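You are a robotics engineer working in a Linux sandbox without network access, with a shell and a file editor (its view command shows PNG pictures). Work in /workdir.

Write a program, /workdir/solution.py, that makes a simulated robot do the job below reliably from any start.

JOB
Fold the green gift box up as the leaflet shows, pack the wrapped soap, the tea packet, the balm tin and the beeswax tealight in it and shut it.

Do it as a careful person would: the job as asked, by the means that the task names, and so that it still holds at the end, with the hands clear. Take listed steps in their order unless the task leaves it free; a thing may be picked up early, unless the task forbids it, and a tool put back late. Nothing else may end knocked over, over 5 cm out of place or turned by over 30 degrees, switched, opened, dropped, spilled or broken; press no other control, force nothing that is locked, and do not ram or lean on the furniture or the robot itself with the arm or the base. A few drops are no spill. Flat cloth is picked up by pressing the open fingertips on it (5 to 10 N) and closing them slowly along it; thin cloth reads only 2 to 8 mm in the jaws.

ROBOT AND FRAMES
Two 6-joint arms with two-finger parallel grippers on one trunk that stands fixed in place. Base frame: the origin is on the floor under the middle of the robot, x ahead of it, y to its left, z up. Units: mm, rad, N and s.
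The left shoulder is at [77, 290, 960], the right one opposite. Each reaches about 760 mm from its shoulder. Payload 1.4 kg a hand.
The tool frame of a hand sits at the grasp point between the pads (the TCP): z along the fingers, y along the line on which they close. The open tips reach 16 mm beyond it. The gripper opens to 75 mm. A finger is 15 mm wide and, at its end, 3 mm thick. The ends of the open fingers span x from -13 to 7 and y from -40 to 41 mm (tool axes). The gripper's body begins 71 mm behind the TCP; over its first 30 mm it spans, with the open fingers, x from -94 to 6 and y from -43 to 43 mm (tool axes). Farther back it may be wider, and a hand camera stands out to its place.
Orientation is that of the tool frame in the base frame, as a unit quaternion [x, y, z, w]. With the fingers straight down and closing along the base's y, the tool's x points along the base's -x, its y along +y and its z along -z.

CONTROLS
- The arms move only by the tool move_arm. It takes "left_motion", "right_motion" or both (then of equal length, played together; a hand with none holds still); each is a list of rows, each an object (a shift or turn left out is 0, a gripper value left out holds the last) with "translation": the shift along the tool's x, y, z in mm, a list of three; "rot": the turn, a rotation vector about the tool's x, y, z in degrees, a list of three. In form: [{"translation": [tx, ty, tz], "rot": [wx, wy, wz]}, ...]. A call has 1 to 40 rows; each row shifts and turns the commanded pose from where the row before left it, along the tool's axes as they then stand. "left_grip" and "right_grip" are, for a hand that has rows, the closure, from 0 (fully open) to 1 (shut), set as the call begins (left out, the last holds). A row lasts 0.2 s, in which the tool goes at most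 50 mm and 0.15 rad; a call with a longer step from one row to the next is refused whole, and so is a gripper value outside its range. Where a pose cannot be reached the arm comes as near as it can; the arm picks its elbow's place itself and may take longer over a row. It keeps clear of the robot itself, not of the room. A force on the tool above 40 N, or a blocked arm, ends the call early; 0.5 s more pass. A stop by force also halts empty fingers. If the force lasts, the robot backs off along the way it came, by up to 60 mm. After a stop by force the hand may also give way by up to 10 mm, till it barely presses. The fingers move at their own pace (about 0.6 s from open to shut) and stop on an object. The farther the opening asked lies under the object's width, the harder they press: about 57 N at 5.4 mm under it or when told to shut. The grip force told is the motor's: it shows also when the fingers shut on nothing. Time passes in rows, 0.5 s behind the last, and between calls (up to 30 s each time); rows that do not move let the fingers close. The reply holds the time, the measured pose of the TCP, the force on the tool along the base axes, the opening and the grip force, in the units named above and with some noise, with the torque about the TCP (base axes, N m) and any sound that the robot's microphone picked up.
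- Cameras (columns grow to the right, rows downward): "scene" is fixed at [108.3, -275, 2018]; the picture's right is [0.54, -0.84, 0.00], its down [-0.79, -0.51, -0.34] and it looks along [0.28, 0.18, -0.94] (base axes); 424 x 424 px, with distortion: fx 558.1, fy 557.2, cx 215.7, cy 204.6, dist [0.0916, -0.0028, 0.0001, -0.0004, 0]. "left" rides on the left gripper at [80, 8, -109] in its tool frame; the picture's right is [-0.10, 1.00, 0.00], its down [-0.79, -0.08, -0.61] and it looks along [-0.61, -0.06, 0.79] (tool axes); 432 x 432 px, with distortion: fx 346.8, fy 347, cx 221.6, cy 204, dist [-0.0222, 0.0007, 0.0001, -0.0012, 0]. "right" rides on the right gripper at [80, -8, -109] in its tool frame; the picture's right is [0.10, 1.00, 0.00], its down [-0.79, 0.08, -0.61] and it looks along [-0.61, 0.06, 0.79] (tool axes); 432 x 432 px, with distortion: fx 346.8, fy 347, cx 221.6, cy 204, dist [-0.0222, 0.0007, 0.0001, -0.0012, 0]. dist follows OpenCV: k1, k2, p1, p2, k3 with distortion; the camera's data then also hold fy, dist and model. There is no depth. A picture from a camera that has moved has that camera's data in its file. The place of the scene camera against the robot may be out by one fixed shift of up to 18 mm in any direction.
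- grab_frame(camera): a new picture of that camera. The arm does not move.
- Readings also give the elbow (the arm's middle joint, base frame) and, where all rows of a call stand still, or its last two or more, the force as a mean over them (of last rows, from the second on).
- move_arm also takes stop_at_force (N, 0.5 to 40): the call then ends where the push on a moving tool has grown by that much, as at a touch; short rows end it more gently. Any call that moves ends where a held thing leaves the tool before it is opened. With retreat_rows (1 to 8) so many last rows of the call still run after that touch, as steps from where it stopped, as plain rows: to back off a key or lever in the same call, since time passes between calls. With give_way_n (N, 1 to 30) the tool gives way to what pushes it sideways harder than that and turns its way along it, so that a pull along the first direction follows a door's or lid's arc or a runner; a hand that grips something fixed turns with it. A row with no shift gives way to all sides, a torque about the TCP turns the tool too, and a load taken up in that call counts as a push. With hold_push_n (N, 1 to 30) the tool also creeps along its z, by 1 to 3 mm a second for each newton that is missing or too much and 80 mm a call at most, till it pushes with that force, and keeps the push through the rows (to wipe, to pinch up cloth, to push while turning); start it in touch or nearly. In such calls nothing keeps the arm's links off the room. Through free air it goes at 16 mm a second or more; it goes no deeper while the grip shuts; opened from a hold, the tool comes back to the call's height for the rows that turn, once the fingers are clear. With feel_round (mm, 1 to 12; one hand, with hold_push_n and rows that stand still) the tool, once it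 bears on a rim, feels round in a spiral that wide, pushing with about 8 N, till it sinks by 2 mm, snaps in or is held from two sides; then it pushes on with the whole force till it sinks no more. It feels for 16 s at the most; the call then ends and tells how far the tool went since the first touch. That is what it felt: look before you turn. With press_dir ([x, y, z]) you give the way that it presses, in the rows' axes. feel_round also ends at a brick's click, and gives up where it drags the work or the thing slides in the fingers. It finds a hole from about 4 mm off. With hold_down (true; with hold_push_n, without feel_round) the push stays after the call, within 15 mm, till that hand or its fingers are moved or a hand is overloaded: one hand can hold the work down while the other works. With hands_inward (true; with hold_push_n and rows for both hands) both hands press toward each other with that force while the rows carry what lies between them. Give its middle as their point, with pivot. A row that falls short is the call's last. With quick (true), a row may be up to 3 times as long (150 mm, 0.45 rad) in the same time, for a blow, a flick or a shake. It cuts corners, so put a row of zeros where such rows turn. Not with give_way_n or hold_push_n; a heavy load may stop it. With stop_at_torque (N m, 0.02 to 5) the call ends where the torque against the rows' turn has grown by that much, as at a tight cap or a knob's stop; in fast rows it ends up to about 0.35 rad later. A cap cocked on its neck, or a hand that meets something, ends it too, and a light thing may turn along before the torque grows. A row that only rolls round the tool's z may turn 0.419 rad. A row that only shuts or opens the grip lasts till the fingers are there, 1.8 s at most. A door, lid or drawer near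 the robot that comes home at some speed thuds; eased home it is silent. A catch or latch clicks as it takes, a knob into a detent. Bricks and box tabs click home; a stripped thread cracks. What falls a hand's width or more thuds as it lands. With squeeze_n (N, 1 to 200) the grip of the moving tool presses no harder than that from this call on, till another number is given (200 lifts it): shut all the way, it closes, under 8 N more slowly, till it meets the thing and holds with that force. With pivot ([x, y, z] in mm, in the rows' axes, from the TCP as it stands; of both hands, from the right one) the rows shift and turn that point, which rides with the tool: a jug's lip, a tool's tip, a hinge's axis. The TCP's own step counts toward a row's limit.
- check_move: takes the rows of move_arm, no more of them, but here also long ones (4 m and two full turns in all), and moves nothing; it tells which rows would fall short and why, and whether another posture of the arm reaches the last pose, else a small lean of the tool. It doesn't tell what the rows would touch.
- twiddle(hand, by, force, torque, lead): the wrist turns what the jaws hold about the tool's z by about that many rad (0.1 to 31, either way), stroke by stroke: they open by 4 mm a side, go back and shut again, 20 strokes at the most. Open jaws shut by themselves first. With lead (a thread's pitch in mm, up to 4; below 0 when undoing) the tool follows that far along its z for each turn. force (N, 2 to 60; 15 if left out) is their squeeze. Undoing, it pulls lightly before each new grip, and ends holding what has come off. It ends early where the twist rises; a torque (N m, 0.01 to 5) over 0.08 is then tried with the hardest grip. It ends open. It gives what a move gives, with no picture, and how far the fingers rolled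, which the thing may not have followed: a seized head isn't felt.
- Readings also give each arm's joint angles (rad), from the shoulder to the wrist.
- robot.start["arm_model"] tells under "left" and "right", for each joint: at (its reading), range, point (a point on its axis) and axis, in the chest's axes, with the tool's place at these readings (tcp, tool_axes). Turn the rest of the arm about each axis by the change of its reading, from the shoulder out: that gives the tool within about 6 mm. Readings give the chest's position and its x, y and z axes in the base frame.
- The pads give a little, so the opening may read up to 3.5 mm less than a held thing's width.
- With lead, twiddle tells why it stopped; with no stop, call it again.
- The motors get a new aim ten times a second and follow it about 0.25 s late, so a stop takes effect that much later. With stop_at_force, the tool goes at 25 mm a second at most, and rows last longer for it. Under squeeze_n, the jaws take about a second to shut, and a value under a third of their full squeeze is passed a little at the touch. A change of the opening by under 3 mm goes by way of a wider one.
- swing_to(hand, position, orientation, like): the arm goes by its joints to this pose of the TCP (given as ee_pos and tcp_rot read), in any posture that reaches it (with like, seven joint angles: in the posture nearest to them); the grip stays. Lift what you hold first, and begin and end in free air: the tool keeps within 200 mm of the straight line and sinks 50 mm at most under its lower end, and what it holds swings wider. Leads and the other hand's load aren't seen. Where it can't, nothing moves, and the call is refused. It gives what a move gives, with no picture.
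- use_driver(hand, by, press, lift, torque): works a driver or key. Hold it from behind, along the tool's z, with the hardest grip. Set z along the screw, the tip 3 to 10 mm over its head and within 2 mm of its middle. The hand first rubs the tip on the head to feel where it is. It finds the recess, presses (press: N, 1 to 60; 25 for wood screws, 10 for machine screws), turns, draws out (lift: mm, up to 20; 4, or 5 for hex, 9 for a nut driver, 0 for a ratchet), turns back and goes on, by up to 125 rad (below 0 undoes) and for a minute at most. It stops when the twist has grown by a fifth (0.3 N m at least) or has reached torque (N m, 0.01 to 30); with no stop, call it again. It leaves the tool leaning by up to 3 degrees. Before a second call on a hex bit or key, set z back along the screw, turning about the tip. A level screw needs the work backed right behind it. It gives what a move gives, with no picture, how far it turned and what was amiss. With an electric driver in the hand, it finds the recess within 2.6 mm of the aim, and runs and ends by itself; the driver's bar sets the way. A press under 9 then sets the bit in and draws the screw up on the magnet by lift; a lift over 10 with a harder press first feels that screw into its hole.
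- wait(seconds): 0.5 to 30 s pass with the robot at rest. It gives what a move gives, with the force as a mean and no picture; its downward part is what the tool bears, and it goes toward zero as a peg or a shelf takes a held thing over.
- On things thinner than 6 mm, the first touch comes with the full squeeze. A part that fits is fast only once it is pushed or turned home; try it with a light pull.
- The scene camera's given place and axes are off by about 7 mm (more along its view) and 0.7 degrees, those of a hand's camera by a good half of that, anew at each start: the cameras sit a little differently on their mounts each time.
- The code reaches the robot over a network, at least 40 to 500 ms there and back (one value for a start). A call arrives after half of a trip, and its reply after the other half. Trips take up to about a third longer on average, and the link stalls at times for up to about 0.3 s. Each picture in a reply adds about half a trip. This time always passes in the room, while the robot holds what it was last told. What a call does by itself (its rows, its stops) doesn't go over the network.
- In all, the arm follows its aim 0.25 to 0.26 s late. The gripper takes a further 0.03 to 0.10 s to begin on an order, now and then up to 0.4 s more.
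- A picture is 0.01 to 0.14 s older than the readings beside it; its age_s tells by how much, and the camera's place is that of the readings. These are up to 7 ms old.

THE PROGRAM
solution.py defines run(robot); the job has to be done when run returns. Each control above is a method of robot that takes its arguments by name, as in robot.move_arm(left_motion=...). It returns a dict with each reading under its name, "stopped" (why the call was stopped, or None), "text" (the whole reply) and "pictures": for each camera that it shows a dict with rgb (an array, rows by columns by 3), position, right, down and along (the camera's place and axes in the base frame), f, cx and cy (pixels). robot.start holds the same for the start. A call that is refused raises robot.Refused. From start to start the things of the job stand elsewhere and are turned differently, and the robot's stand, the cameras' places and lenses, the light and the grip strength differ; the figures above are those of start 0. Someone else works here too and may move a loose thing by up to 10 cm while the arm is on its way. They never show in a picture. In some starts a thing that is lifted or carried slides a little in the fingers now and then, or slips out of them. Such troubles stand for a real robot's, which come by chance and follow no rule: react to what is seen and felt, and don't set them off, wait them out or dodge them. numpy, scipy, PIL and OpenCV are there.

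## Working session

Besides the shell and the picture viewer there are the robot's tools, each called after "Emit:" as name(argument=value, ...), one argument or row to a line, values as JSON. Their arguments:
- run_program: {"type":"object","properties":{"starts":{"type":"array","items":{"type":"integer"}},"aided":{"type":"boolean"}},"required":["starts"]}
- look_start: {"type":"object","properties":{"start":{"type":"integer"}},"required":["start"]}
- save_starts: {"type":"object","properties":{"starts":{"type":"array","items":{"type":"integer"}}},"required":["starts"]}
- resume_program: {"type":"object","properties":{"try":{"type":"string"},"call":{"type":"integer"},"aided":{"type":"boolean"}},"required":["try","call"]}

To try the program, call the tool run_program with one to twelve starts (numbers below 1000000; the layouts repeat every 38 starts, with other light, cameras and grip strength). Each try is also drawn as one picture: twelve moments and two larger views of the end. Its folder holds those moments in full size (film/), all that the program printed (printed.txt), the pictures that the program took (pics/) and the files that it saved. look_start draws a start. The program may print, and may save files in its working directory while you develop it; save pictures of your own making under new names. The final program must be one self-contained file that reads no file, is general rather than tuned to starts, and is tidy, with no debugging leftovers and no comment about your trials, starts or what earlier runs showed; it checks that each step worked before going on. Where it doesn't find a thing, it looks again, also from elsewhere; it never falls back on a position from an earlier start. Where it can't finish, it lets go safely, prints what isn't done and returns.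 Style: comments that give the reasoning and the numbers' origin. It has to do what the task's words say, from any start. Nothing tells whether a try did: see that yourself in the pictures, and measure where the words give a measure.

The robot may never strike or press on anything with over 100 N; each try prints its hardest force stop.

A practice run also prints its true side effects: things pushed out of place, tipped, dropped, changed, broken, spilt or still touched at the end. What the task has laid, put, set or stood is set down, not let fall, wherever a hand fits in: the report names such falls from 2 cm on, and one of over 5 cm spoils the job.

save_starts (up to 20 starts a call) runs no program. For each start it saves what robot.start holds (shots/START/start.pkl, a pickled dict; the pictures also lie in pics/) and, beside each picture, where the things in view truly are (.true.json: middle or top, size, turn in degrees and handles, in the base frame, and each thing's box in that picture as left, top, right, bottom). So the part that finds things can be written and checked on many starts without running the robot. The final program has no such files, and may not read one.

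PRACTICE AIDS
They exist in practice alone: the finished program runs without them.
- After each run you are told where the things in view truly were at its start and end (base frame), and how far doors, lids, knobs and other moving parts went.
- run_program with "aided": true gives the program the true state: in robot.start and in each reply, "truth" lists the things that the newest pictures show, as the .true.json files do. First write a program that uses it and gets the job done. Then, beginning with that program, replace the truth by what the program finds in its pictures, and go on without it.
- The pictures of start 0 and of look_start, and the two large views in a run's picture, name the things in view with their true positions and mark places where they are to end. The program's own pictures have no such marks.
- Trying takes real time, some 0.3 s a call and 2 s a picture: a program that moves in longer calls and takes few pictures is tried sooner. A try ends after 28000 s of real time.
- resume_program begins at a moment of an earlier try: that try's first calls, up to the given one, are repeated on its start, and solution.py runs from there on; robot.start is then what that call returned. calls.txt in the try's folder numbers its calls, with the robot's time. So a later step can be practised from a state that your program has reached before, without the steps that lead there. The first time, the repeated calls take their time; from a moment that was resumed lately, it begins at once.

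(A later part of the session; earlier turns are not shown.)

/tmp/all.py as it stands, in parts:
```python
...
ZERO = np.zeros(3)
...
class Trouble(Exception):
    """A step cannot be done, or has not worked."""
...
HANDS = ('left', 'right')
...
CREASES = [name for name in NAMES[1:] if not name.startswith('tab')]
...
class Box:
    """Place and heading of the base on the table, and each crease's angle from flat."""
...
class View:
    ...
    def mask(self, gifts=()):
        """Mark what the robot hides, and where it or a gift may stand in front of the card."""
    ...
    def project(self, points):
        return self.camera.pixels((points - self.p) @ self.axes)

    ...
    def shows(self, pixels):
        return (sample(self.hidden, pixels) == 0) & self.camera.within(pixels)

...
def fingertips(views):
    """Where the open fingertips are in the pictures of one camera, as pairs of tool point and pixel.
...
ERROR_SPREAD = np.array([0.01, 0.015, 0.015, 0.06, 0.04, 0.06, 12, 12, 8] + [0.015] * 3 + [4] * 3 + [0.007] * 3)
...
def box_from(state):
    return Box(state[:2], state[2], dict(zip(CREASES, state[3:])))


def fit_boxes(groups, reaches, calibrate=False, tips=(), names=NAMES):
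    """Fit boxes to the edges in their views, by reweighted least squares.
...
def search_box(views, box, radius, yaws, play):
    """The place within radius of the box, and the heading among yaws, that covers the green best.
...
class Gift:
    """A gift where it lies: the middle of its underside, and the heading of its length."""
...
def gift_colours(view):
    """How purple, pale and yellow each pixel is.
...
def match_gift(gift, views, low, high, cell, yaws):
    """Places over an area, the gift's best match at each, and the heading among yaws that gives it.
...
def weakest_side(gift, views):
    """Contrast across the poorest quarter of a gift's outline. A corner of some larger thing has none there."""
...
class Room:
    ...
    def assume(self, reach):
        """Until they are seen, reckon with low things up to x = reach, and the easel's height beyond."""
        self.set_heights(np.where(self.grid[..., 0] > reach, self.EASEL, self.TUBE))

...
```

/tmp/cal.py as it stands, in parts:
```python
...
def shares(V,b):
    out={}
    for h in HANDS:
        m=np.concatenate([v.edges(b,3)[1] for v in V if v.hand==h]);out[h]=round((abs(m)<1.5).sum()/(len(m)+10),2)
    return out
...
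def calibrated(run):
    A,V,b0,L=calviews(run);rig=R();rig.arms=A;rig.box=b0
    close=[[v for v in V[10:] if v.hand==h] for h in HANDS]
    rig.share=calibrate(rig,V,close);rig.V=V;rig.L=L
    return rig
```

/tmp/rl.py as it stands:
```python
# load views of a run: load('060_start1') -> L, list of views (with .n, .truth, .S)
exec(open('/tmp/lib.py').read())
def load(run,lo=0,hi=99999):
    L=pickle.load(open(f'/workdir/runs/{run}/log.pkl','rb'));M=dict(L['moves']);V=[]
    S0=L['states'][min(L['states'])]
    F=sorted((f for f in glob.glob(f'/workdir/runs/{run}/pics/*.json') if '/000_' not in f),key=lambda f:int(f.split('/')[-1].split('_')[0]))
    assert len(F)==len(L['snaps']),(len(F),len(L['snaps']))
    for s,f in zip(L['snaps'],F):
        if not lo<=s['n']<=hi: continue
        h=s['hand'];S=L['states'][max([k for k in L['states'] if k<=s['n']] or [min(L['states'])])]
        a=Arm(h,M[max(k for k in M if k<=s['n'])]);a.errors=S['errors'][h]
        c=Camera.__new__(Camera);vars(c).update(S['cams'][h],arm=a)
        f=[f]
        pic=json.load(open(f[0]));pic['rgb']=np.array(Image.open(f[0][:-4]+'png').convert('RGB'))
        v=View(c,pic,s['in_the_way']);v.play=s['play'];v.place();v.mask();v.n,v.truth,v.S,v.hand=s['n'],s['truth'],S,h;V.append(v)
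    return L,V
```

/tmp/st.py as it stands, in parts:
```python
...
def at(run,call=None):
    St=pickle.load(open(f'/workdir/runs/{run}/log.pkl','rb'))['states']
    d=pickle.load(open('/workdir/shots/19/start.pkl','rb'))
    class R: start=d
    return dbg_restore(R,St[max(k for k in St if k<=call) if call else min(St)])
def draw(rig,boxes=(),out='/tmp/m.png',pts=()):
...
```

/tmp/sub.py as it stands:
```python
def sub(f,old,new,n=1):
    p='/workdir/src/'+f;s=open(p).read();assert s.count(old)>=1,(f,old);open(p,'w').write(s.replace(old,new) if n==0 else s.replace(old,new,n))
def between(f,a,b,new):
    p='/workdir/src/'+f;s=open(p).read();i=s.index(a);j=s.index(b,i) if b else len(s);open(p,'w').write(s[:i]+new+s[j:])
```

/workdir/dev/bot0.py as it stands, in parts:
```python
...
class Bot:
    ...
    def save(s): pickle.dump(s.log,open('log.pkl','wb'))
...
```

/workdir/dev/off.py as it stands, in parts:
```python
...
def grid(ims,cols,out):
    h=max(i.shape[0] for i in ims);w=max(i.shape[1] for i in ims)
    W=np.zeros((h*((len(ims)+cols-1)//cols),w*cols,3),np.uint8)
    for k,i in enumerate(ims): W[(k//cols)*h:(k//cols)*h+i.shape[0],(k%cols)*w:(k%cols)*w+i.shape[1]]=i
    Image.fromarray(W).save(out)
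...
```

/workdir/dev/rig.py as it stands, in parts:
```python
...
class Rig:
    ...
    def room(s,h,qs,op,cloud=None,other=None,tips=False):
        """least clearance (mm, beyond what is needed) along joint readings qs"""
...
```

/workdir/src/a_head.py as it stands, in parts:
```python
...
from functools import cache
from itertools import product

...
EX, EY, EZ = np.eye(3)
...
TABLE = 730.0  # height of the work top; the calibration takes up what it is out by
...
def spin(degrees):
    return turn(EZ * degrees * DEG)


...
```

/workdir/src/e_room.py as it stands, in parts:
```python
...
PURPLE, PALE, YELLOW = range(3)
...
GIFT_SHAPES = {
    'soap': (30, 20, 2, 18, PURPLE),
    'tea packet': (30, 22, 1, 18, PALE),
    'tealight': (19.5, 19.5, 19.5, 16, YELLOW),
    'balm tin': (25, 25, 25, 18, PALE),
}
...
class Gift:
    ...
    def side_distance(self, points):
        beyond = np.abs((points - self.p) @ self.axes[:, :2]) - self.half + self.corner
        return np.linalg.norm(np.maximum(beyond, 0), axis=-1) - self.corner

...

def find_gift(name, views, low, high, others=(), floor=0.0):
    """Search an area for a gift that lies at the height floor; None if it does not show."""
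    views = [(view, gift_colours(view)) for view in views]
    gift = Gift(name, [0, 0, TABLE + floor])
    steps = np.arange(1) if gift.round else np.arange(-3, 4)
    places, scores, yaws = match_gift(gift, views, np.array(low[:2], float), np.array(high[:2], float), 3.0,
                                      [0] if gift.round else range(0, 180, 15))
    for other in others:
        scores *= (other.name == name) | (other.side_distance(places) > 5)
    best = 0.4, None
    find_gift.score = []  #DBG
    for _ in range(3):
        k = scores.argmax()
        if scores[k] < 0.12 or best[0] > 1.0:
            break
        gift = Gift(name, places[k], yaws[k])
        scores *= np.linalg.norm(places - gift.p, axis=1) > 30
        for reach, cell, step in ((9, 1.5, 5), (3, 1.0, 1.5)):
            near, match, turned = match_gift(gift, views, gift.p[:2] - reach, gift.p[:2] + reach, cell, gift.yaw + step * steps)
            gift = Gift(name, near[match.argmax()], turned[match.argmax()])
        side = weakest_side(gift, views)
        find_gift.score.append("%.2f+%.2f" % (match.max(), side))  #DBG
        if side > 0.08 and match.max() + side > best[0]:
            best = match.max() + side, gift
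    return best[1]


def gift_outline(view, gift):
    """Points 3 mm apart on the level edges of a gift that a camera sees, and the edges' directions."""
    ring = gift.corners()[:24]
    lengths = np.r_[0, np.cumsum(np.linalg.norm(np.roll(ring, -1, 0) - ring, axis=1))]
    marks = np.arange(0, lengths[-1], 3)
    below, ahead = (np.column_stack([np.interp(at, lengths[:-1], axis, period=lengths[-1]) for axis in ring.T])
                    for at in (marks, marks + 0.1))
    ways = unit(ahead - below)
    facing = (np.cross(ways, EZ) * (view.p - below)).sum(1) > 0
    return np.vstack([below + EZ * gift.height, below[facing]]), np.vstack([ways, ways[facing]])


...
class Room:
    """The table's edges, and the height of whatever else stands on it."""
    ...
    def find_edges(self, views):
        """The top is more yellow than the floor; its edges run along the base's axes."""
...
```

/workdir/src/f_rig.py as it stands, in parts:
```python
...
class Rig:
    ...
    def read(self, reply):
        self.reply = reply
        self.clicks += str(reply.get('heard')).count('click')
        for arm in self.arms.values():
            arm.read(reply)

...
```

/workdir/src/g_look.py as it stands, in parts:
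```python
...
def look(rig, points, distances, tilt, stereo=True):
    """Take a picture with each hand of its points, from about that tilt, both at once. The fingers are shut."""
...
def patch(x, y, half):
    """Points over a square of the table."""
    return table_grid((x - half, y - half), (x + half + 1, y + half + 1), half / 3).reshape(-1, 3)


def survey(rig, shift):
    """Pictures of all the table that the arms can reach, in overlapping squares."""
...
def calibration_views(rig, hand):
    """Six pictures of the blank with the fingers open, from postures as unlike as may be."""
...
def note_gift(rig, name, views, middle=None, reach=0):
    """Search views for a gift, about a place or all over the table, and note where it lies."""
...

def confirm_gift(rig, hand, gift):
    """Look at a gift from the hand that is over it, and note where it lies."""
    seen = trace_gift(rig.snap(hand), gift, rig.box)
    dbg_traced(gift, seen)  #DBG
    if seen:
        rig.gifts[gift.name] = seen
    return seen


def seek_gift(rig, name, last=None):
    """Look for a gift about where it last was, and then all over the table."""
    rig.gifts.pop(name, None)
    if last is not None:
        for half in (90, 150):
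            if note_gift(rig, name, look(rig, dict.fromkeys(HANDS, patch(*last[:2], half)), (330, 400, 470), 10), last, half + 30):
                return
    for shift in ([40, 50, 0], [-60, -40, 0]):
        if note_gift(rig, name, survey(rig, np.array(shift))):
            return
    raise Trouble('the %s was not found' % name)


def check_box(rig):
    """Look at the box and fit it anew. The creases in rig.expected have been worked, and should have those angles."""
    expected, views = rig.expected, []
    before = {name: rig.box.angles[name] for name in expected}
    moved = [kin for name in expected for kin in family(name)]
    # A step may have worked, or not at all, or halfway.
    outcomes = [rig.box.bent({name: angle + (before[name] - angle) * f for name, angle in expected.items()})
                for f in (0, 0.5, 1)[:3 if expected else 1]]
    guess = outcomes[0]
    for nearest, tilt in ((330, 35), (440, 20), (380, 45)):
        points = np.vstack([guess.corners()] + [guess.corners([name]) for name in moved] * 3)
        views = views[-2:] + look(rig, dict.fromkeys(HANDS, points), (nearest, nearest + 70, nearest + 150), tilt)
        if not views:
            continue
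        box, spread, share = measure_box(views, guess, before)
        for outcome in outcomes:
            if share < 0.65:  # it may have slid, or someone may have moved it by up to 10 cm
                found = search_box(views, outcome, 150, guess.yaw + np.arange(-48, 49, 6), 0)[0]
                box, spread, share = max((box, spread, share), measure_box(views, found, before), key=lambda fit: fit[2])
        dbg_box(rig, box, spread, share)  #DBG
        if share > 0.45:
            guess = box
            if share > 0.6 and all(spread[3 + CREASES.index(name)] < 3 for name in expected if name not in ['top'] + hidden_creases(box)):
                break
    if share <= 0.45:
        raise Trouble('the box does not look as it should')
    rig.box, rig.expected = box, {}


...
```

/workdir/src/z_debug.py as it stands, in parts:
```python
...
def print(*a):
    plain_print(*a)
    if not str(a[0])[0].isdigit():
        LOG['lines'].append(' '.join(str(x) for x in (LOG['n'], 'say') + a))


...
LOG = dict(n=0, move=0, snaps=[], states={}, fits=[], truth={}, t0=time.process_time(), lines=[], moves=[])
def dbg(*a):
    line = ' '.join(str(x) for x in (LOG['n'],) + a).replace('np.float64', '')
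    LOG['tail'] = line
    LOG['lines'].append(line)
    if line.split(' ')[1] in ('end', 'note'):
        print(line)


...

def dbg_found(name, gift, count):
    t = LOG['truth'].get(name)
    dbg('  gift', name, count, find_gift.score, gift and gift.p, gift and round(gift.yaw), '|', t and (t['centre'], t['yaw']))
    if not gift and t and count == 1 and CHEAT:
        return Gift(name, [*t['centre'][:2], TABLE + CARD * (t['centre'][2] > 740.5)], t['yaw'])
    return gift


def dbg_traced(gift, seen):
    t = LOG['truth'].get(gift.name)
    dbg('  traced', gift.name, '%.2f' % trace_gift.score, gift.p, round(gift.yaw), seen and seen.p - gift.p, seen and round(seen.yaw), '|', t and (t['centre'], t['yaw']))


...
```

View /tmp/m.png

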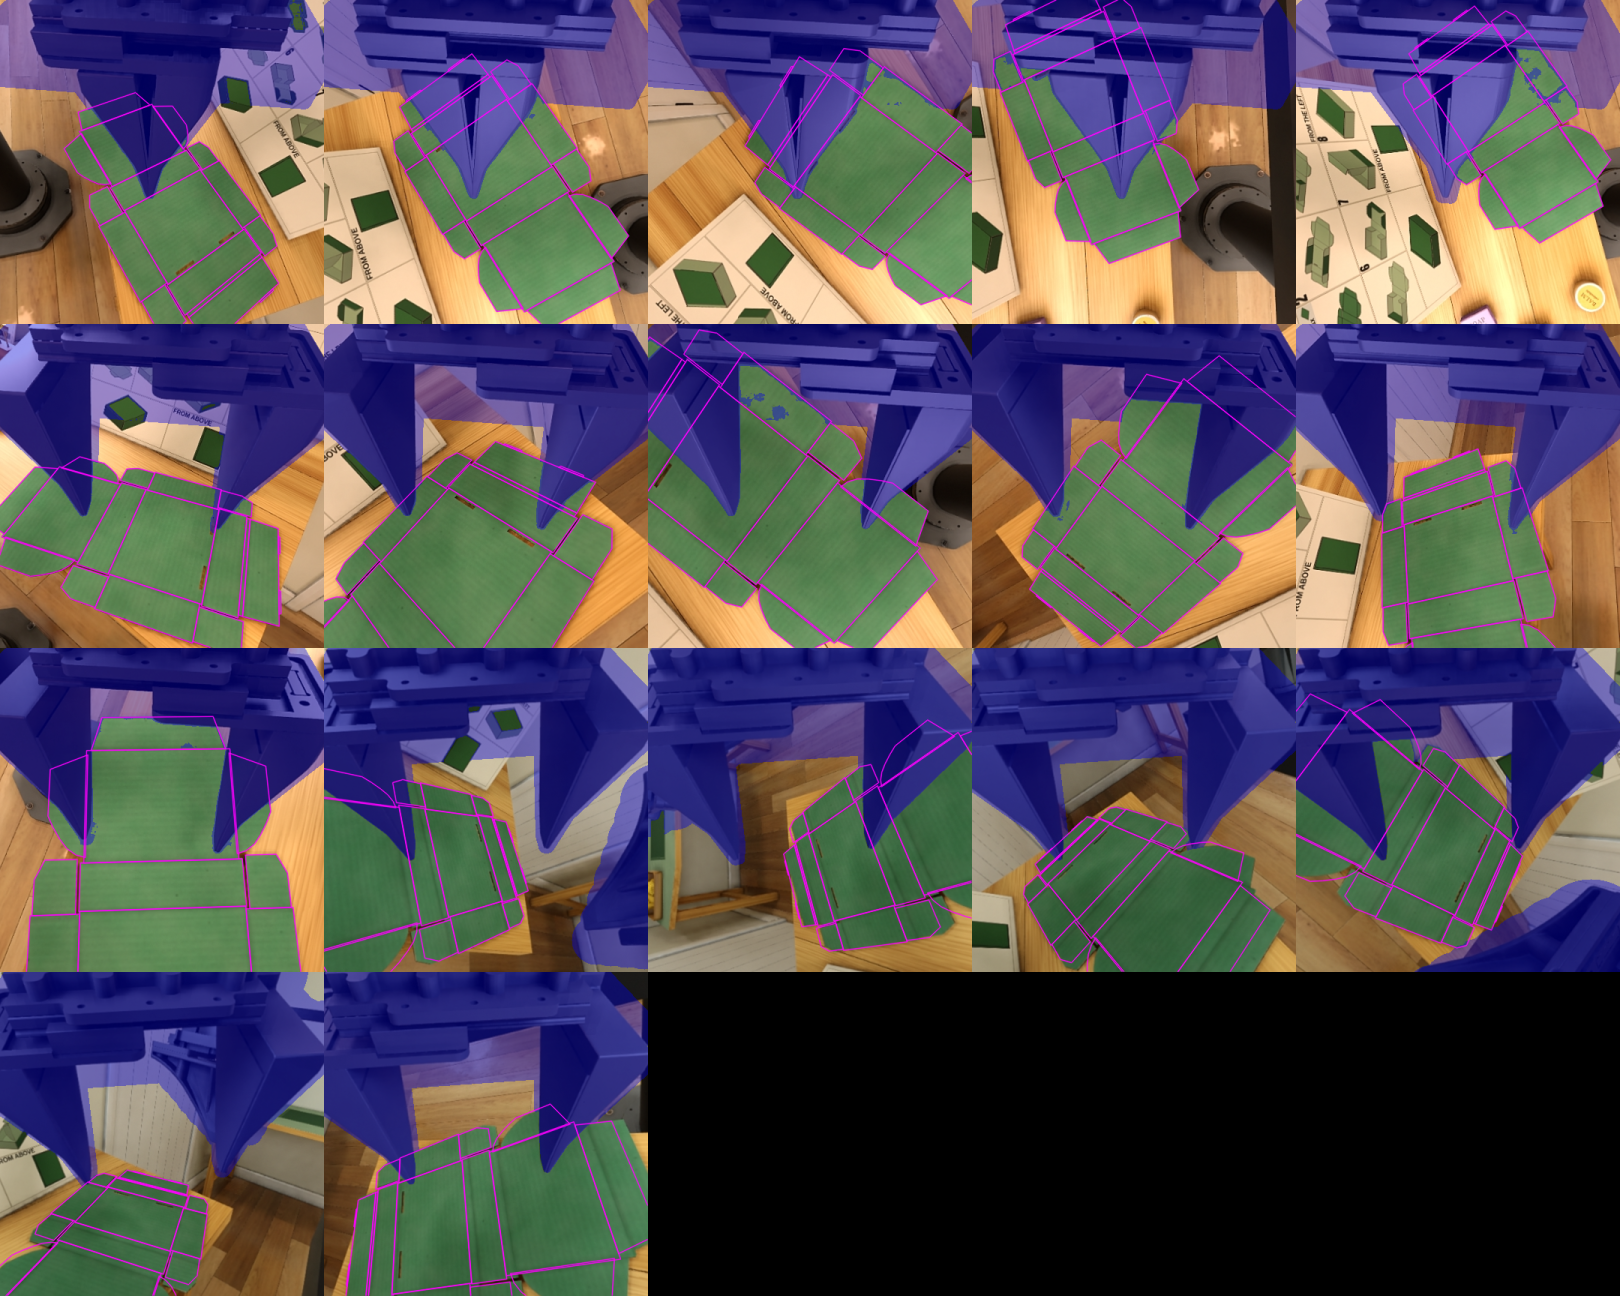

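```bash
cd /workdir; cat /tmp/sub.py; python3 - <<'E'
exec(open('/tmp/sub.py').read())
between('g_look.py','def get_bearings(rig):',"    rig.box = Box(rig.box.p, rig.box.yaw)\n",'''def calibrate(rig, views, close):
    """Fit the arms' errors and the blank's place together. Gives the share of its edges that lie where they should.

    From far off the fit can lock on to wrong edges, so each arm is also begun from errors drawn at random.
    """
    spread, draws = np.r_[30, 30, 5, [1] * len(CREASES)], np.random.default_rng(0)

    def fit(box, errors, reaches, tips=()):
        for hand, arm in rig.arms.items():
            arm.errors = errors[hand]
        for view in views:
            view.slack = np.zeros(6)
        (box, _, share), = fit_boxes([(box, spread, views)], reaches, True, tips)
        return share, box, {hand: arm.errors for hand, arm in rig.arms.items()}

    best = 0, rig.box, dict.fromkeys(HANDS, np.zeros(18))
    for k, hand in enumerate(HANDS * 6):
        errors = {**best[2], hand: 0.7 * bool(k) * ERROR_SPREAD * draws.normal(size=18)}
        best = max(best, fit(rig.box, errors, (40, 40, 30, 30, 20, 15, 10, 6, 4, 3, 3)), key=lambda result: result[0])
    _, box, errors = fit(*best[1:], (6, 4, 3))
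    for view in views:
        view.mask()
    share, rig.box, _ = fit(box, errors, (6, 4, 3, 3), [tip for own in close if own for tip in fingertips(own)])
    return share


def get_bearings(rig):
    """Find the blank, calibrate the arms on it, and map the table and the gifts."""
    for shift in (ZERO, np.array([-50, 60, 0]), np.array([50, -60, 0])):
        wide = survey(rig, shift)
        rig.box, area = search_box(wide, Box([450, -100], 0), 400, range(0, 360, 10), 30)
        dbg('coarse', rig.box.p, rig.box.yaw, int(area))  #DBG
        if area < 40000:  # under half of the blank
            continue
        rig.room.assume(rig.box.p[0] + 140)
        close = [calibration_views(rig, hand) for hand in HANDS[::-1]]
        views = sum(close, wide)
        share = calibrate(rig, views, close)
        dbg('calibrated %.2f' % share, len(views))  #DBG
        if share > 0.62:  # a sound fit has 0.7 to 0.9 of its edges in place
            break
        for arm in rig.arms.values():
            arm.errors = np.zeros(18)
    else:
        raise Trouble('the flat box was not found')
''')
E
sed -n '/^def get_bearings/,/^def note_gift/p' src/g_look.py | tail -22
python3 - <<'E'
exec(open('/tmp/cal.py').read())
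for run in ['065_start69','065_start73']:
    t=time.time();rig=calibrated(run);print(rig.share,shares(rig.V,rig.box),rig.box.p,time.time()-t)
V=rig.V
ims=[];ims2=[]
for P in ([335,84,739.],[319,-3,739.]):
  n=0
  for v in V:
    px=v.project(np.array(P))
    if v.shows(px[None,None])[0,0] and n<8: 
        n+=1
        c=gift_colours(v)
        x,y=np.clip(px.astype(int),40,390)
        im=v.rgb.astype(np.uint8)[y-40:y+40,x-40:x+40]; cm=(c[y-40:y+40,x-40:x+40]*255).astype(np.uint8)
        ims.append(np.vstack([cv2.resize(im,None,fx=2,fy=2),cv2.resize(cm,None,fx=2,fy=2)]))
  print(n)
grid(ims,8)
E
```

```text
def sub(f,old,new,n=1):
    p='/workdir/src/'+f;s=open(p).read();assert s.count(old)>=1,(f,old);open(p,'w').write(s.replace(old,new) if n==0 else s.replace(old,new,n))
def between(f,a,b,new):
    p='/workdir/src/'+f;s=open(p).read();i=s.index(a);j=s.index(b,i) if b else len(s);open(p,'w').write(s[:i]+new+s[j:])
        views = sum(close, wide)
        share = calibrate(rig, views, close)
        dbg('calibrated %.2f' % share, len(views))  #DBG
        if share > 0.62:  # a sound fit has 0.7 to 0.9 of its edges in place
            break
        for arm in rig.arms.values():
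            arm.errors = np.zeros(18)
    else:
        raise Trouble('the flat box was not found')
    rig.box = Box(rig.box.p, rig.box.yaw)
    rig.room.find_edges(views)
    for name in GIFT_SHAPES:
        note_gift(rig, name, views)
    rig.room.find_things(views, wide, rig.box, rig.gifts.values())
    missing = [name for name in GIFT_SHAPES if name not in rig.gifts]
    for name in missing:
        seek_gift(rig, name)
    if missing:
        rig.room.find_things(views, wide, rig.box, rig.gifts.values())


def note_gift(rig, name, views, middle=None, reach=0):
0.8539901917075345 {'left': np.float64(0.81), 'right': np.float64(0.88)} [ 453.11 -364.09  730.  ] 12.302424192428589
0.8325306479859895 {'left': np.float64(0.8), 'right': np.float64(0.85)} [ 439.68 -358.04  730.  ] 12.338468790054321
2
2
```

View /tmp/m.png

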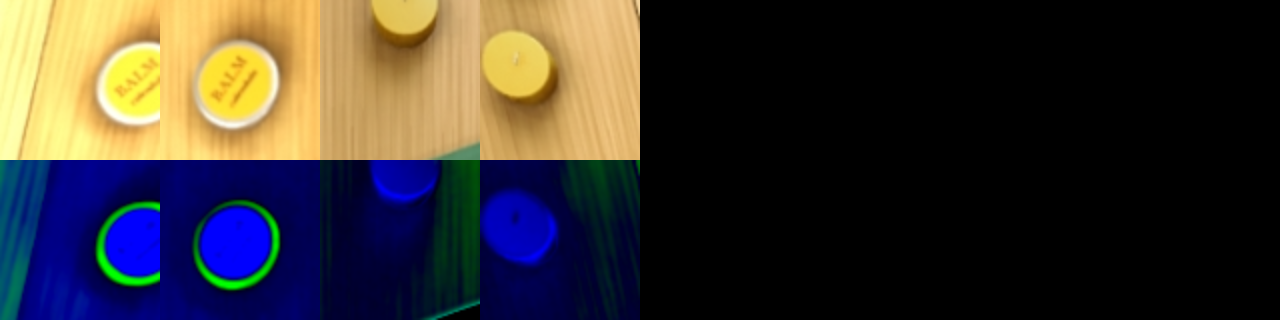

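```bash
cd /workdir; cat > /tmp/rival.py <<'E'
exec(open('/tmp/cal.py').read())
def refine(gift,views):
    steps = np.arange(1) if gift.round else np.arange(-3, 4)
    for reach, cell, step in ((9, 1.5, 5), (3, 1.0, 1.5)):
        near, match, turned = match_gift(gift, views, gift.p[:2] - reach, gift.p[:2] + reach, cell, gift.yaw + step * steps)
        gift = Gift(gift.name, near[match.argmax()], turned[match.argmax()])
    return match.max(),weakest_side(gift,views),gift
for run in sorted(glob.glob('/workdir/runs/06[345]_*'))[int(sys.argv[1])::2]:
    run=run.split('/')[-1]
    if run in('065_start69','065_start73'): rig=calibrated(run);V=rig.V;b=rig.box
    else:
        L=pickle.load(open(f'/workdir/runs/{run}/log.pkl','rb'));n=int([l for l in L['lines'] if ' calibrated ' in l][0].split()[0])
        L,V=load(run,0,n);b=box_from(V[0].S['box'])
    T=V[-1].truth;off=b.p-T['box']['centre'];off[2]=0
    views=[(v,gift_colours(v)) for v in V];out=run
    for t in('tealight','balm tin'):
        p=np.r_[T[t]['centre'][:2],730]+off
        out+=' | at %s (%d):'%(t[:4],sum(v.shows(v.project(p[None,None]))[0,0] for v in V))
        for n in('tealight','balm tin'):
            m,s,g=refine(Gift(n,p),views);out+=' %.2f%+.2f'%(m,s)
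    out+=' | cover '+' '.join(str(sum(v.shows(v.project((np.r_[T[t]['centre'][:2],730]+off)[None,None]))[0,0] for v in V)) for t in('soap','tea packet'))
    print(out,flush=True)
E
python3 /tmp/rival.py 0 > /tmp/r0.txt & python3 /tmp/rival.py 1 > /tmp/r1.txt; wait; cat /tmp/r0.txt /tmp/r1.txt
```

```text
063_start0 | at teal (3): 0.43+0.18 0.27+0.35 | at balm (3): 0.31+0.17 0.59+0.54 | cover 3 3
063_start11 | at teal (5): 0.35+0.22 0.12+0.15 | at balm (4): 0.29+0.24 0.25+0.34 | cover 5 4
063_start13 | at teal (4): 0.52+0.42 0.28+0.35 | at balm (3): 0.35+0.24 0.56+0.41 | cover 6 5
063_start15 | at teal (3): 0.48+0.22 0.30+0.26 | at balm (3): 0.32+0.20 0.51+0.35 | cover 4 3
063_start4 | at teal (5): 0.45+0.38 0.15+0.23 | at balm (3): 0.35+0.29 0.59+0.57 | cover 4 5
063_start7 | at teal (3): 0.51+0.41 0.28+0.20 | at balm (3): 0.33+0.18 0.52+0.35 | cover 2 3
064_start54 | at teal (3): 0.34+0.24 0.20+0.18 | at balm (4): 0.26+0.14 0.36+0.15 | cover 3 3
064_start56 | at teal (5): 0.47+0.22 0.28+0.11 | at balm (3): 0.35+0.33 0.54+0.46 | cover 1 2
064_start58 | at teal (3): 0.46+0.37 0.26+0.02 | at balm (4): 0.30+0.21 0.49+0.45 | cover 4 4
064_start60 | at teal (3): 0.50+0.42 0.28+0.24 | at balm (3): 0.27+0.30 0.28+0.34 | cover 2 3
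064_start62 | at teal (2): 0.48+0.36 0.27+0.12 | at balm (2): 0.32+0.17 0.47+0.31 | cover 2 2
064_start64 | at teal (4): 0.49+0.44 0.28+0.23 | at balm (3): 0.20+0.09 0.48+0.36 | cover 4 6
065_start100 | at teal (3): 0.50+0.47 0.27+0.18 | at balm (2): 0.29+0.10 0.42+0.32 | cover 2 2
065_start66 | at teal (3): 0.53+0.38 0.31+0.29 | at balm (5): 0.16-0.08 0.25+0.27 | cover 5 4
065_start68 | at teal (1): 0.52+0.46 0.29+0.34 | at balm (6): 0.27+0.05 0.62+0.46 | cover 5 4
065_start70 | at teal (6): 0.42+0.34 0.16+0.24 | at balm (6): 0.25+0.10 0.33+0.19 | cover 5 3
065_start72 | at teal (3): 0.46+0.33 0.07+0.16 | at balm (6): 0.25+0.05 0.24+0.23 | cover 3 4
065_start74 | at teal (3): 0.53+0.42 0.28+0.28 | at balm (4): 0.28+0.15 0.53+0.46 | cover 2 3
063_start10 | at teal (4): 0.43+0.33 0.26+0.21 | at balm (4): 0.33+0.16 0.48+0.45 | cover 2 4
063_start12 | at teal (6): 0.46+0.32 0.05-0.01 | at balm (4): 0.26+0.09 0.36+0.33 | cover 4 4
063_start14 | at teal (3): 0.55+0.51 0.29+0.17 | at balm (5): 0.29+0.16 0.42+0.40 | cover 3 3
063_start2 | at teal (3): 0.50+0.33 0.28+0.35 | at balm (6): 0.25+0.08 0.53+0.43 | cover 3 4
063_start6 | at teal (3): 0.53+0.40 0.30+0.19 | at balm (2): 0.29-0.08 0.46+0.33 | cover 2 4
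063_start9 | at teal (4): 0.50+0.34 0.25+0.26 | at balm (4): 0.29+0.21 0.48+0.38 | cover 2 2
064_start55 | at teal (5): 0.43+0.33 0.13+0.23 | at balm (6): 0.27+0.20 0.31+0.31 | cover 5 3
064_start57 | at teal (6): 0.47+0.27 0.21+0.25 | at balm (3): 0.32+0.04 0.56+0.44 | cover 6 4
064_start59 | at teal (5): 0.45+0.30 0.25+0.27 | at balm (4): 0.35+0.32 0.55+0.43 | cover 3 4
064_start61 | at teal (4): 0.52+0.52 0.28+0.17 | at balm (4): 0.29+0.09 0.47+0.35 | cover 5 2
064_start63 | at teal (6): 0.45+0.35 0.26-0.01 | at balm (4): 0.24-0.04 0.44+0.16 | cover 4 4
064_start65 | at teal (3): 0.43+0.21 0.19-0.03 | at balm (6): 0.27+0.21 0.26+0.41 | cover 4 3
065_start101 | at teal (6): 0.48+0.29 0.24-0.01 | at balm (2): 0.28+0.12 0.47+0.40 | cover 3 4
065_start67 | at teal (4): 0.56+0.52 0.32+0.25 | at balm (5): 0.33+0.27 0.60+0.38 | cover 5 4
065_start69 | at teal (3): 0.41+0.27 0.22+0.27 | at balm (3): 0.16-0.07 0.42+0.17 | cover 3 2
065_start71 | at teal (5): 0.41+0.35 0.25+0.34 | at balm (3): 0.33+0.19 0.49+0.31 | cover 4 2
065_start73 | at teal (3): 0.33+0.17 0.21+0.25 | at balm (2): 0.41+0.54 0.66+0.72 | cover 4 4
065_start75 | at teal (4): 0.46+0.39 0.26+0.21 | at balm (2): 0.26-0.13 0.60+0.46 | cover 3 4
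```

```bash
cd /workdir; grep -n "import" src/a_head.py; python3 - <<'E'
exec(open('/tmp/sub.py').read())
between('e_room.py','def find_gift(name','def gift_outline','''def likely_places(name, views, low, high, others, floor):
    """Up to four places in an area where a gift may lie, each with its score."""
    gift = Gift(name, [0, 0, TABLE + floor])
    steps = np.arange(1) if gift.round else np.arange(-3, 4)
    places, scores, yaws = match_gift(gift, views, np.array(low[:2], float), np.array(high[:2], float), 3.0,
                                      [0] if gift.round else range(0, 180, 15))
    for other in others:
        scores *= other.side_distance(places) > 5
    likely = []
    for _ in range(4):
        k = scores.argmax()
        if scores[k] < 0.12:
            break
        gift = Gift(name, places[k], yaws[k])
        scores *= np.linalg.norm(places - gift.p, axis=1) > 30
        for reach, cell, step in ((9, 1.5, 5), (3, 1.0, 1.5)):
            near, match, turned = match_gift(gift, views, gift.p[:2] - reach, gift.p[:2] + reach, cell, gift.yaw + step * steps)
            gift = Gift(name, near[match.argmax()], turned[match.argmax()])
        side = weakest_side(gift, views)
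        find_gifts.score.setdefault(name, []).append("%.2f+%.2f" % (match.max(), side))  #DBG
        if side > 0.08 or gift.colour == PURPLE and match.max() > 0.45:  # nothing else is purple
            likely.append((match.max() + side, gift))
    return likely


def find_gifts(names, views, low, high, others, floor=0.0):
    """Search an area for gifts that lie at the height floor, and give those that show.

    In glare the two round ones look much alike, so the places are dealt out for the best sum of scores.
    """
    def value(choice):
        gifts = [gift for _, gift in choice if gift]
        return all(np.linalg.norm(a.p - b.p) > 30 for a, b in combinations(gifts, 2)) * sum(score for score, _ in choice)

    find_gifts.score = {}  #DBG
    views = [(view, gift_colours(view)) for view in views]
    absent = (0.4, None)  # a gift scores 0.5 to 1.4, bare wood and the gear less than this
    choices = product(*([absent] + likely_places(name, views, low, high, others, floor) for name in names))
    return [gift for _, gift in max(choices, key=value) if gift]


''')
sub('a_head.py','from itertools import ','from itertools import combinations, ')
sub('g_look.py','''    for name in GIFT_SHAPES:
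        note_gift(rig, name, views)
    rig.room.find_things''','''    note_gifts(rig, GIFT_SHAPES, views)
    rig.room.find_things''')
between('g_look.py','def note_gift(rig','def confirm_gift','''def note_gifts(rig, names, views, middle=None, reach=0):
    """Search views for gifts, about a place or all over the table, and note where they lie. False if none shows."""
    low, high = (rig.room.near, rig.room.right), (780, 560)
    if middle is not None:
        low, high = np.maximum(middle[:2] - reach, low), middle[:2] + reach
    gifts = find_gifts(names, views, low, high, rig.gifts.values(), 0 if middle is None else middle[2] - TABLE)
    dbg_found(names, gifts, len(views))  #DBG
    rig.gifts.update({gift.name: gift for gift in gifts})
    return bool(gifts)


''')
between('g_look.py','def seek_gift(rig','def check_box','''def seek_gift(rig, name, last=None):
    """Look for a gift about where it last was, and then all over the table, from elsewhere each time."""
    rig.gifts.pop(name, None)
    if last is not None:
        for half in (90, 150):
            views = look(rig, dict.fromkeys(HANDS, patch(*last[:2], half)), (330, 400, 470), 10)
            if note_gifts(rig, [name], views, last, half + 30):
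                return
    for _ in range(3):
        rig.tried['survey'] += 1
        if note_gifts(rig, [name], survey(rig, spin(137 * rig.tried['survey']) @ EX * 65)):
            return
    raise Trouble('the %s was not found' % name)


''')
between('z_debug.py','def dbg_found','def dbg_traced','''def dbg_found(names, gifts, count):
    for name in names:
        t = LOG['truth'].get(name)
        gift = {g.name: g for g in gifts}.get(name)
        dbg('  gift', name, count, find_gifts.score.get(name), gift and gift.p, gift and round(gift.yaw), '|', t and (t['centre'], t['yaw']))


''')
E
grep -n "note_gift\b\|find_gift\b" src/*.py /tmp/*.py | head; grep -n "import" src/a_head.py
cat > /tmp/joint.py <<'E'
exec(open('/tmp/cal.py').read())
for run in sorted(glob.glob('/workdir/runs/06[345]_*'))[int(sys.argv[1])::2]:
    run=run.split('/')[-1]
    if run in('065_start69','065_start73'): rig=calibrated(run);V=rig.V;b=rig.box
    else:
        L=pickle.load(open(f'/workdir/runs/{run}/log.pkl','rb'));n=int([l for l in L['lines'] if ' calibrated ' in l][0].split()[0])
        L,V=load(run,0,n);b=box_from(V[0].S['box'])
    T=V[-1].truth;off=b.p-T['box']['centre'];off[2]=0
    r=Room();r.find_edges(V);t=time.time()
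    G=find_gifts(GIFT_SHAPES,V,(r.near,r.right),(780,560),[])
    print(run,len(G),[int(np.linalg.norm((g.p-off-T[g.name]['centre'])[:2])) for g in G],'%.1fs'%(time.time()-t),find_gifts.score['tea packet'],flush=True)
E
python3 /tmp/joint.py 0 > /tmp/r0.txt 2>&1 & python3 /tmp/joint.py 1 > /tmp/r1.txt 2>&1; wait; cat /tmp/r0.txt /tmp/r1.txt
```

```text
10:import re
11:from collections import Counter, namedtuple
12:from contextlib import suppress
13:from copy import copy
14:from functools import cache
15:from itertools import product
17:import cv2
18:import numpy as np
19:from scipy import ndimage
20:from scipy.optimize import brentq
21:from scipy.spatial import cKDTree
22:from scipy.spatial.distance import cdist
23:from scipy.spatial.transform import Rotation
24:import pickle, time  #DBG
/tmp/all.py:1036:def find_gift(name, views, low, high, others=(), floor=0.0):
/tmp/all.py:1046:    find_gift.score = []  #DBG
/tmp/all.py:1057:        find_gift.score.append("%.2f+%.2f" % (match.max(), side))  #DBG
/tmp/all.py:1607:        note_gift(rig, name, views)
/tmp/all.py:1616:def note_gift(rig, name, views, middle=None, reach=0):
/tmp/all.py:1621:    gift = find_gift(name, views, low, high, rig.gifts.values(), 0 if middle is None else middle[2] - TABLE)
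/tmp/all.py:1642:            if note_gift(rig, name, look(rig, dict.fromkeys(HANDS, patch(*last[:2], half)), (330, 400, 470), 10), last, half + 30):
/tmp/all.py:1645:        if note_gift(rig, name, survey(rig, np.array(shift))):
/tmp/c8.py:8:        g=find_gift(name,V,(R.near,R.right),(760,560),F);F+=[g]*bool(g)
/tmp/c8.py:9:        out.append('%s %s %s %s'%(name[:4],' '.join('%.2f/%.2f'%x for x in find_gift.score).replace('0.','.'),g and (g.p-c)[:2].round(),'' if not g or g.round else round(wrap(g.yaw-tt['yaw']-B.yaw+b['yaw'],180))))
10:import re
11:from collections import Counter, namedtuple
12:from contextlib import suppress
13:from copy import copy
14:from functools import cache
15:from itertools import combinations, product
17:import cv2
18:import numpy as np
19:from scipy import ndimage
20:from scipy.optimize import brentq
21:from scipy.spatial import cKDTree
22:from scipy.spatial.distance import cdist
23:from scipy.spatial.transform import Rotation
24:import pickle, time  #DBG
063_start0 4 [7, 7, 5, 5] 1.7s ['0.71+0.68', '0.43+0.01', '0.34+-0.00', '0.19+0.00']
063_start11 4 [1, 3, 3, 3] 1.9s ['0.50+0.30', '0.41+-0.00', '0.31+-0.07', '0.23+-0.10']
063_start13 4 [0, 1, 1, 1] 2.3s ['0.48+0.03', '0.57+0.34', '0.30+0.03', '0.34+-0.00']
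063_start15 4 [5, 3, 0, 0] 1.5s ['0.69+0.61', '0.42+0.03', '0.33+-0.00', '0.33+-0.00']
063_start4 4 [3, 2, 2, 2] 2.3s ['0.75+0.61', '0.26+0.04', '0.25+0.01', '0.29+0.00']
063_start7 4 [3, 2, 3, 1] 1.6s ['0.70+0.34', '0.32+-0.03', '0.28+-0.00', '0.35+-0.01']
064_start54 4 [1, 1, 4, 2] 1.8s ['0.71+0.63', '0.44+-0.03', '0.30+0.00', '0.34+-0.01']
064_start56 4 [1, 3, 5, 4] 1.6s ['0.76+0.66', '0.26+-0.02', '0.32+-0.00', '0.27+-0.04']
064_start58 3 [1, 3, 1] 1.7s ['0.46+-0.04', '0.36+-0.07', '0.22+-0.00', '0.24+-0.00']
064_start60 4 [1, 3, 1, 2] 1.6s ['0.43+0.04', '0.62+0.41', '0.34+-0.04', '0.20+-0.03']
064_start62 4 [0, 5, 1, 3] 1.5s ['0.62+0.28', '0.48+0.03', '0.32+-0.01', '0.30+-0.00']
064_start64 4 [1, 0, 0, 2] 2.2s ['0.71+0.47', '0.36+-0.00', '0.19+-0.12', '0.33+-0.00']
065_start100 4 [3, 11, 2, 6] 1.8s ['0.63+0.25', '0.45+-0.01', '0.31+-0.04', '0.30+-0.05']
065_start66 4 [1, 2, 2, 3] 1.9s ['0.77+0.62', '0.48+0.03', '0.32+-0.12', '0.30+-0.00']
065_start68 4 [2, 4, 2, 3] 2.3s ['0.73+0.70', '0.32+0.01', '0.30+0.04', '0.26+-0.08']
065_start70 4 [3, 3, 2, 1] 1.9s ['0.43+-0.00', '0.63+0.24', '0.21+0.01', '0.30+-0.01']
065_start72 4 [2, 2, 1, 2] 2.5s ['0.71+0.66', '0.30+0.02', '0.26+-0.00', '0.27+0.00']
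065_start74 4 [2, 5, 2, 1] 1.7s ['0.66+0.34', '0.29+0.03', '0.35+-0.01', '0.24+0.00']
063_start10 4 [2, 3, 1, 1] 2.1s ['0.71+0.62', '0.24+-0.03', '0.34+0.03', '0.30+0.03']
063_start12 4 [0, 1, 0, 3] 2.5s ['0.54+0.43', '0.33+-0.00', '0.30+0.00', '0.28+-0.02']
063_start14 4 [2, 1, 2, 1] 2.0s ['0.73+0.66', '0.33+-0.00', '0.29+0.01', '0.30+-0.02']
063_start2 4 [4, 0, 2, 2] 1.8s ['0.61+0.46', '0.29+-0.04', '0.24+0.04', '0.28+-0.17']
063_start6 4 [1, 1, 3, 3] 1.7s ['0.77+0.59', '0.32+-0.00', '0.26+-0.02', '0.29+0.00']
063_start9 4 [1, 1, 1, 1] 1.6s ['0.69+0.66', '0.31+-0.01', '0.35+0.01', '0.26+-0.03']
064_start55 4 [2, 3, 3, 5] 2.2s ['0.31+0.10', '0.30+-0.00', '0.28+0.03', '0.23+-0.00']
064_start57 4 [2, 3, 1, 2] 2.3s ['0.68+0.55', '0.31+0.03', '0.37+0.03', '0.25+-0.01']
064_start59 4 [2, 0, 1, 4] 2.1s ['0.67+0.44', '0.36+0.00', '0.32+0.04', '0.33+0.02']
064_start61 4 [1, 2, 1, 0] 2.0s ['0.61+0.22', '0.28+0.00', '0.31+-0.01', '0.24+-0.00']
064_start63 3 [2, 1, 1] 1.7s ['0.38+0.01', '0.36+-0.02', '0.20+0.00', '0.29+0.03']
064_start65 4 [1, 2, 3, 0] 2.3s ['0.72+0.59', '0.41+-0.00', '0.30+0.01', '0.32+-0.00']
065_start101 3 [2, 1, 1] 1.7s ['0.37+-0.00', '0.40+-0.04', '0.28+-0.02', '0.22+0.00']
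065_start67 4 [1, 1, 2, 1] 2.0s ['0.66+0.38', '0.36+-0.00', '0.32+-0.01', '0.30+-0.00']
065_start69 4 [9, 8, 11, 1] 1.6s ['0.65+0.32', '0.46+0.00', '0.29+-0.08', '0.23+-0.13']
065_start71 4 [5, 4, 2, 2] 2.0s ['0.46+0.04', '0.66+0.41', '0.32+0.01', '0.33+-0.07']
065_start73 4 [7, 4, 4, 4] 1.9s ['0.47+0.06', '0.65+0.45', '0.41+0.00', '0.29+-0.02']
065_start75 4 [0, 2, 1, 1] 1.7s ['0.43+-0.03', '0.70+0.51', '0.24+-0.03', '0.30+-0.01']
```

```bash
cd /workdir; cat /tmp/st.py; grep -n "carry\|pack\|say\|best place\|shift\|gift" runs/065_start100/lines.txt | cut -c1-190 | tail -50
```

```text
# rig at a logged state: rig=at('064_start63',242)
import os;os.environ['OMP_NUM_THREADS']='1'
import sys,glob,pickle,time,json
from PIL import Image
for f in sorted(glob.glob('/workdir/src/[a-z]_*.py')): exec(compile(open(f).read(),f,'exec'))
print=plain_print
def at(run,call=None):
    St=pickle.load(open(f'/workdir/runs/{run}/log.pkl','rb'))['states']
    d=pickle.load(open('/workdir/shots/19/start.pkl','rb'))
    class R: start=d
    return dbg_restore(R,St[max(k for k in St if k<=call) if call else min(St)])
def draw(rig,boxes=(),out='/tmp/m.png',pts=()):
    G=table_grid((150,-620),(850,620),2)
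    D=rig.room.distance(G.reshape(-1,3)+EZ*8).reshape(G.shape[:2]);I=rig.room.inside(G)
    im=np.full(G.shape[:2]+(3,),230,np.uint8);im[I<0]=150;im[D<3]=(60,60,60)
    for b,c in zip((rig.box,*boxes),[(0,140,0),(0,0,255),(255,0,0),(255,0,255)]):
        for n,p in PLATES.items(): cv2.polylines(im,[((b.on(n,p.corners)[:,:2]-(150,-620))/2)[:,::-1].astype(np.int32)],True,c,1)
    for g in rig.gifts.values(): cv2.fillConvexPoly(im,cv2.convexHull(((g.corners()[:,:2]-(150,-620))/2)[:,::-1].astype(np.int32)),(255,120,0))
    for p in pts: cv2.circle(im,[int((p[1]+620)/2),int((p[0]-150)/2)],2,(255,0,0),-1)
    Image.fromarray(im[::-1,::-1]).save(out)
3:42   gift soap 22 ['0.76+0.55'] [514.5  37.  730. ] 158 | ([505.0, 42.0, 739.0], 160.0)
4:42   gift tea packet 22 ['0.63+0.25', '0.45+-0.01', '0.31+-0.04'] [584. 236. 730.] 76 | ([566.0, 241.0, 739.0], 78.0)
5:42   gift tealight 22 ['0.50+0.40', '0.29+0.04', '0.14+-0.02'] [367.  -11.5 730. ] 0 | ([360.0, -8.0, 738.0], -40.0)
6:42   gift balm tin 22 ['0.43+0.31', '0.14+-0.00'] [664.5  97.5 730. ] 0 | ([651.0, 104.0, 739.0], -23.0)
9:42 best place [ 403. -200.] -30 3 value -2 of 118 84
10:42 carry soap 16 left 1 [514.5  37. ] -> [403. 199.] 0
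16:60 carry tealight 16 left 0 [367.  -11.5] -> [508. 164.] 0
22:81 shift ((13.25), 'left', ((-45, 190, 3.0), 174), ((45, 20, 3.0), 57)) to [ 403. -200.  730.] -29.99999999999999
52:138 best place [ 463. -250.] -30 2 value 28 of 128 75
53:138 shift ((13.25), 'left', ((-45, 225, 3.0), 123), ((45, 20, 3.0), 20)) to [ 463. -250.  730.] -30.000000000000014
90:223 best place [ 433. -200.] 15 6 value 52 of 114 98
91:223 shift ((13.25), 'left', ((-45, 225, 3.0), 123), ((0, -95, 3.0), 4)) to [ 447.3 -221.4  730. ] -4.290327593850353
97:233 shift ((14.0), 'left', ((0, 150, 3.0), 46), ((-45, -95, 3.0), 0)) to [ 433. -200.  730.] 14.99999999999999
169:407 best place [ 553. -150.] 30 1 value 35 of 140 37
170:407 shift ((12.0), 'right', (0, 1, -30), None) to [ 553. -150.  730.] 30.000000000000007
224:523 best place [ 463. -200.] -15 -12 value -13 of 172 55
225:523 shift ((12.0), 'right', (0, 1, -30), None) to [ 463. -200.  730.] -15.0
229:537 best place [ 463. -250.] 0 -8 value -13 of 172 4
230:537 shift ((15.0), 'right', (0, 1, 0), None) to [ 463. -250.  730.] -1.7763568394002505e-15
234:552 carry tealight 7 right 0 [507. 164.] -> [ 403. -501.] 0
247:591 best place [ 433. -150.] -15 9 value -10 for packing of 81
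248:591 shift ((15.0), 'right', (0, 1, 0), None) to [ 433. -150.  730.] -14.99999999999999
252:606 pack tea packet -34
253:606 say Trouble: there is no way to move the tea packet
256:609 pack tea packet -34
257:609 say Trouble: there is no way to move the tea packet
260:612 pack tea packet -34
261:612 say Trouble: there is no way to move the tea packet
264:615 pack tea packet -34
265:615 say Trouble: there is no way to move the tea packet
268:618 pack tea packet -34
269:618 say Trouble: there is no way to move the tea packet
272:621 pack tea packet -34
273:621 say Trouble: there is no way to move the tea packet
276:624 pack tea packet -34
277:624 say Not done: the tea packet does not get into the box
```

```bash
cd /workdir; python3 - <<'E'
exec(open('/tmp/st.py').read())
ims=[]
for run,call in (('065_start100',606),('064_start62',100)):
    rig=at(run,call);draw(rig)
    im=np.array(Image.open('/tmp/m.png'))
    H=rig.room.heights
    Hm=cv2.resize(H[5:75,8:132].astype(np.float32),None,fx=5,fy=5,interpolation=cv2.INTER_NEAREST)[::-1,::-1]
    im[(Hm>0)&(Hm<100)]=(120,120,220);im[(Hm>100)&(Hm<200)]=(200,80,80)
    ims.append(im);print({n:g.p for n,g in rig.gifts.items()})
sc=np.array(Image.open('/workdir/runs/065_start100/pics/000_scene.png').convert('RGB'))
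Image.fromarray(np.hstack([np.vstack(ims),cv2.resize(sc,(700,700))])).save('/tmp/m.png')
E
```

```text
{'tea packet': array([584., 236., 730.]), 'balm tin': array([664.5,  97.5, 730. ]), 'soap': array([399., 200., 730.]), 'tealight': array([ 398., -493.,  730.])}
{'soap': array([511.,  36., 730.]), 'tea packet': array([577.5, 236.5, 730. ]), 'tealight': array([364. , -12.5, 730. ]), 'balm tin': array([659.5,  96.5, 730. ])}
```

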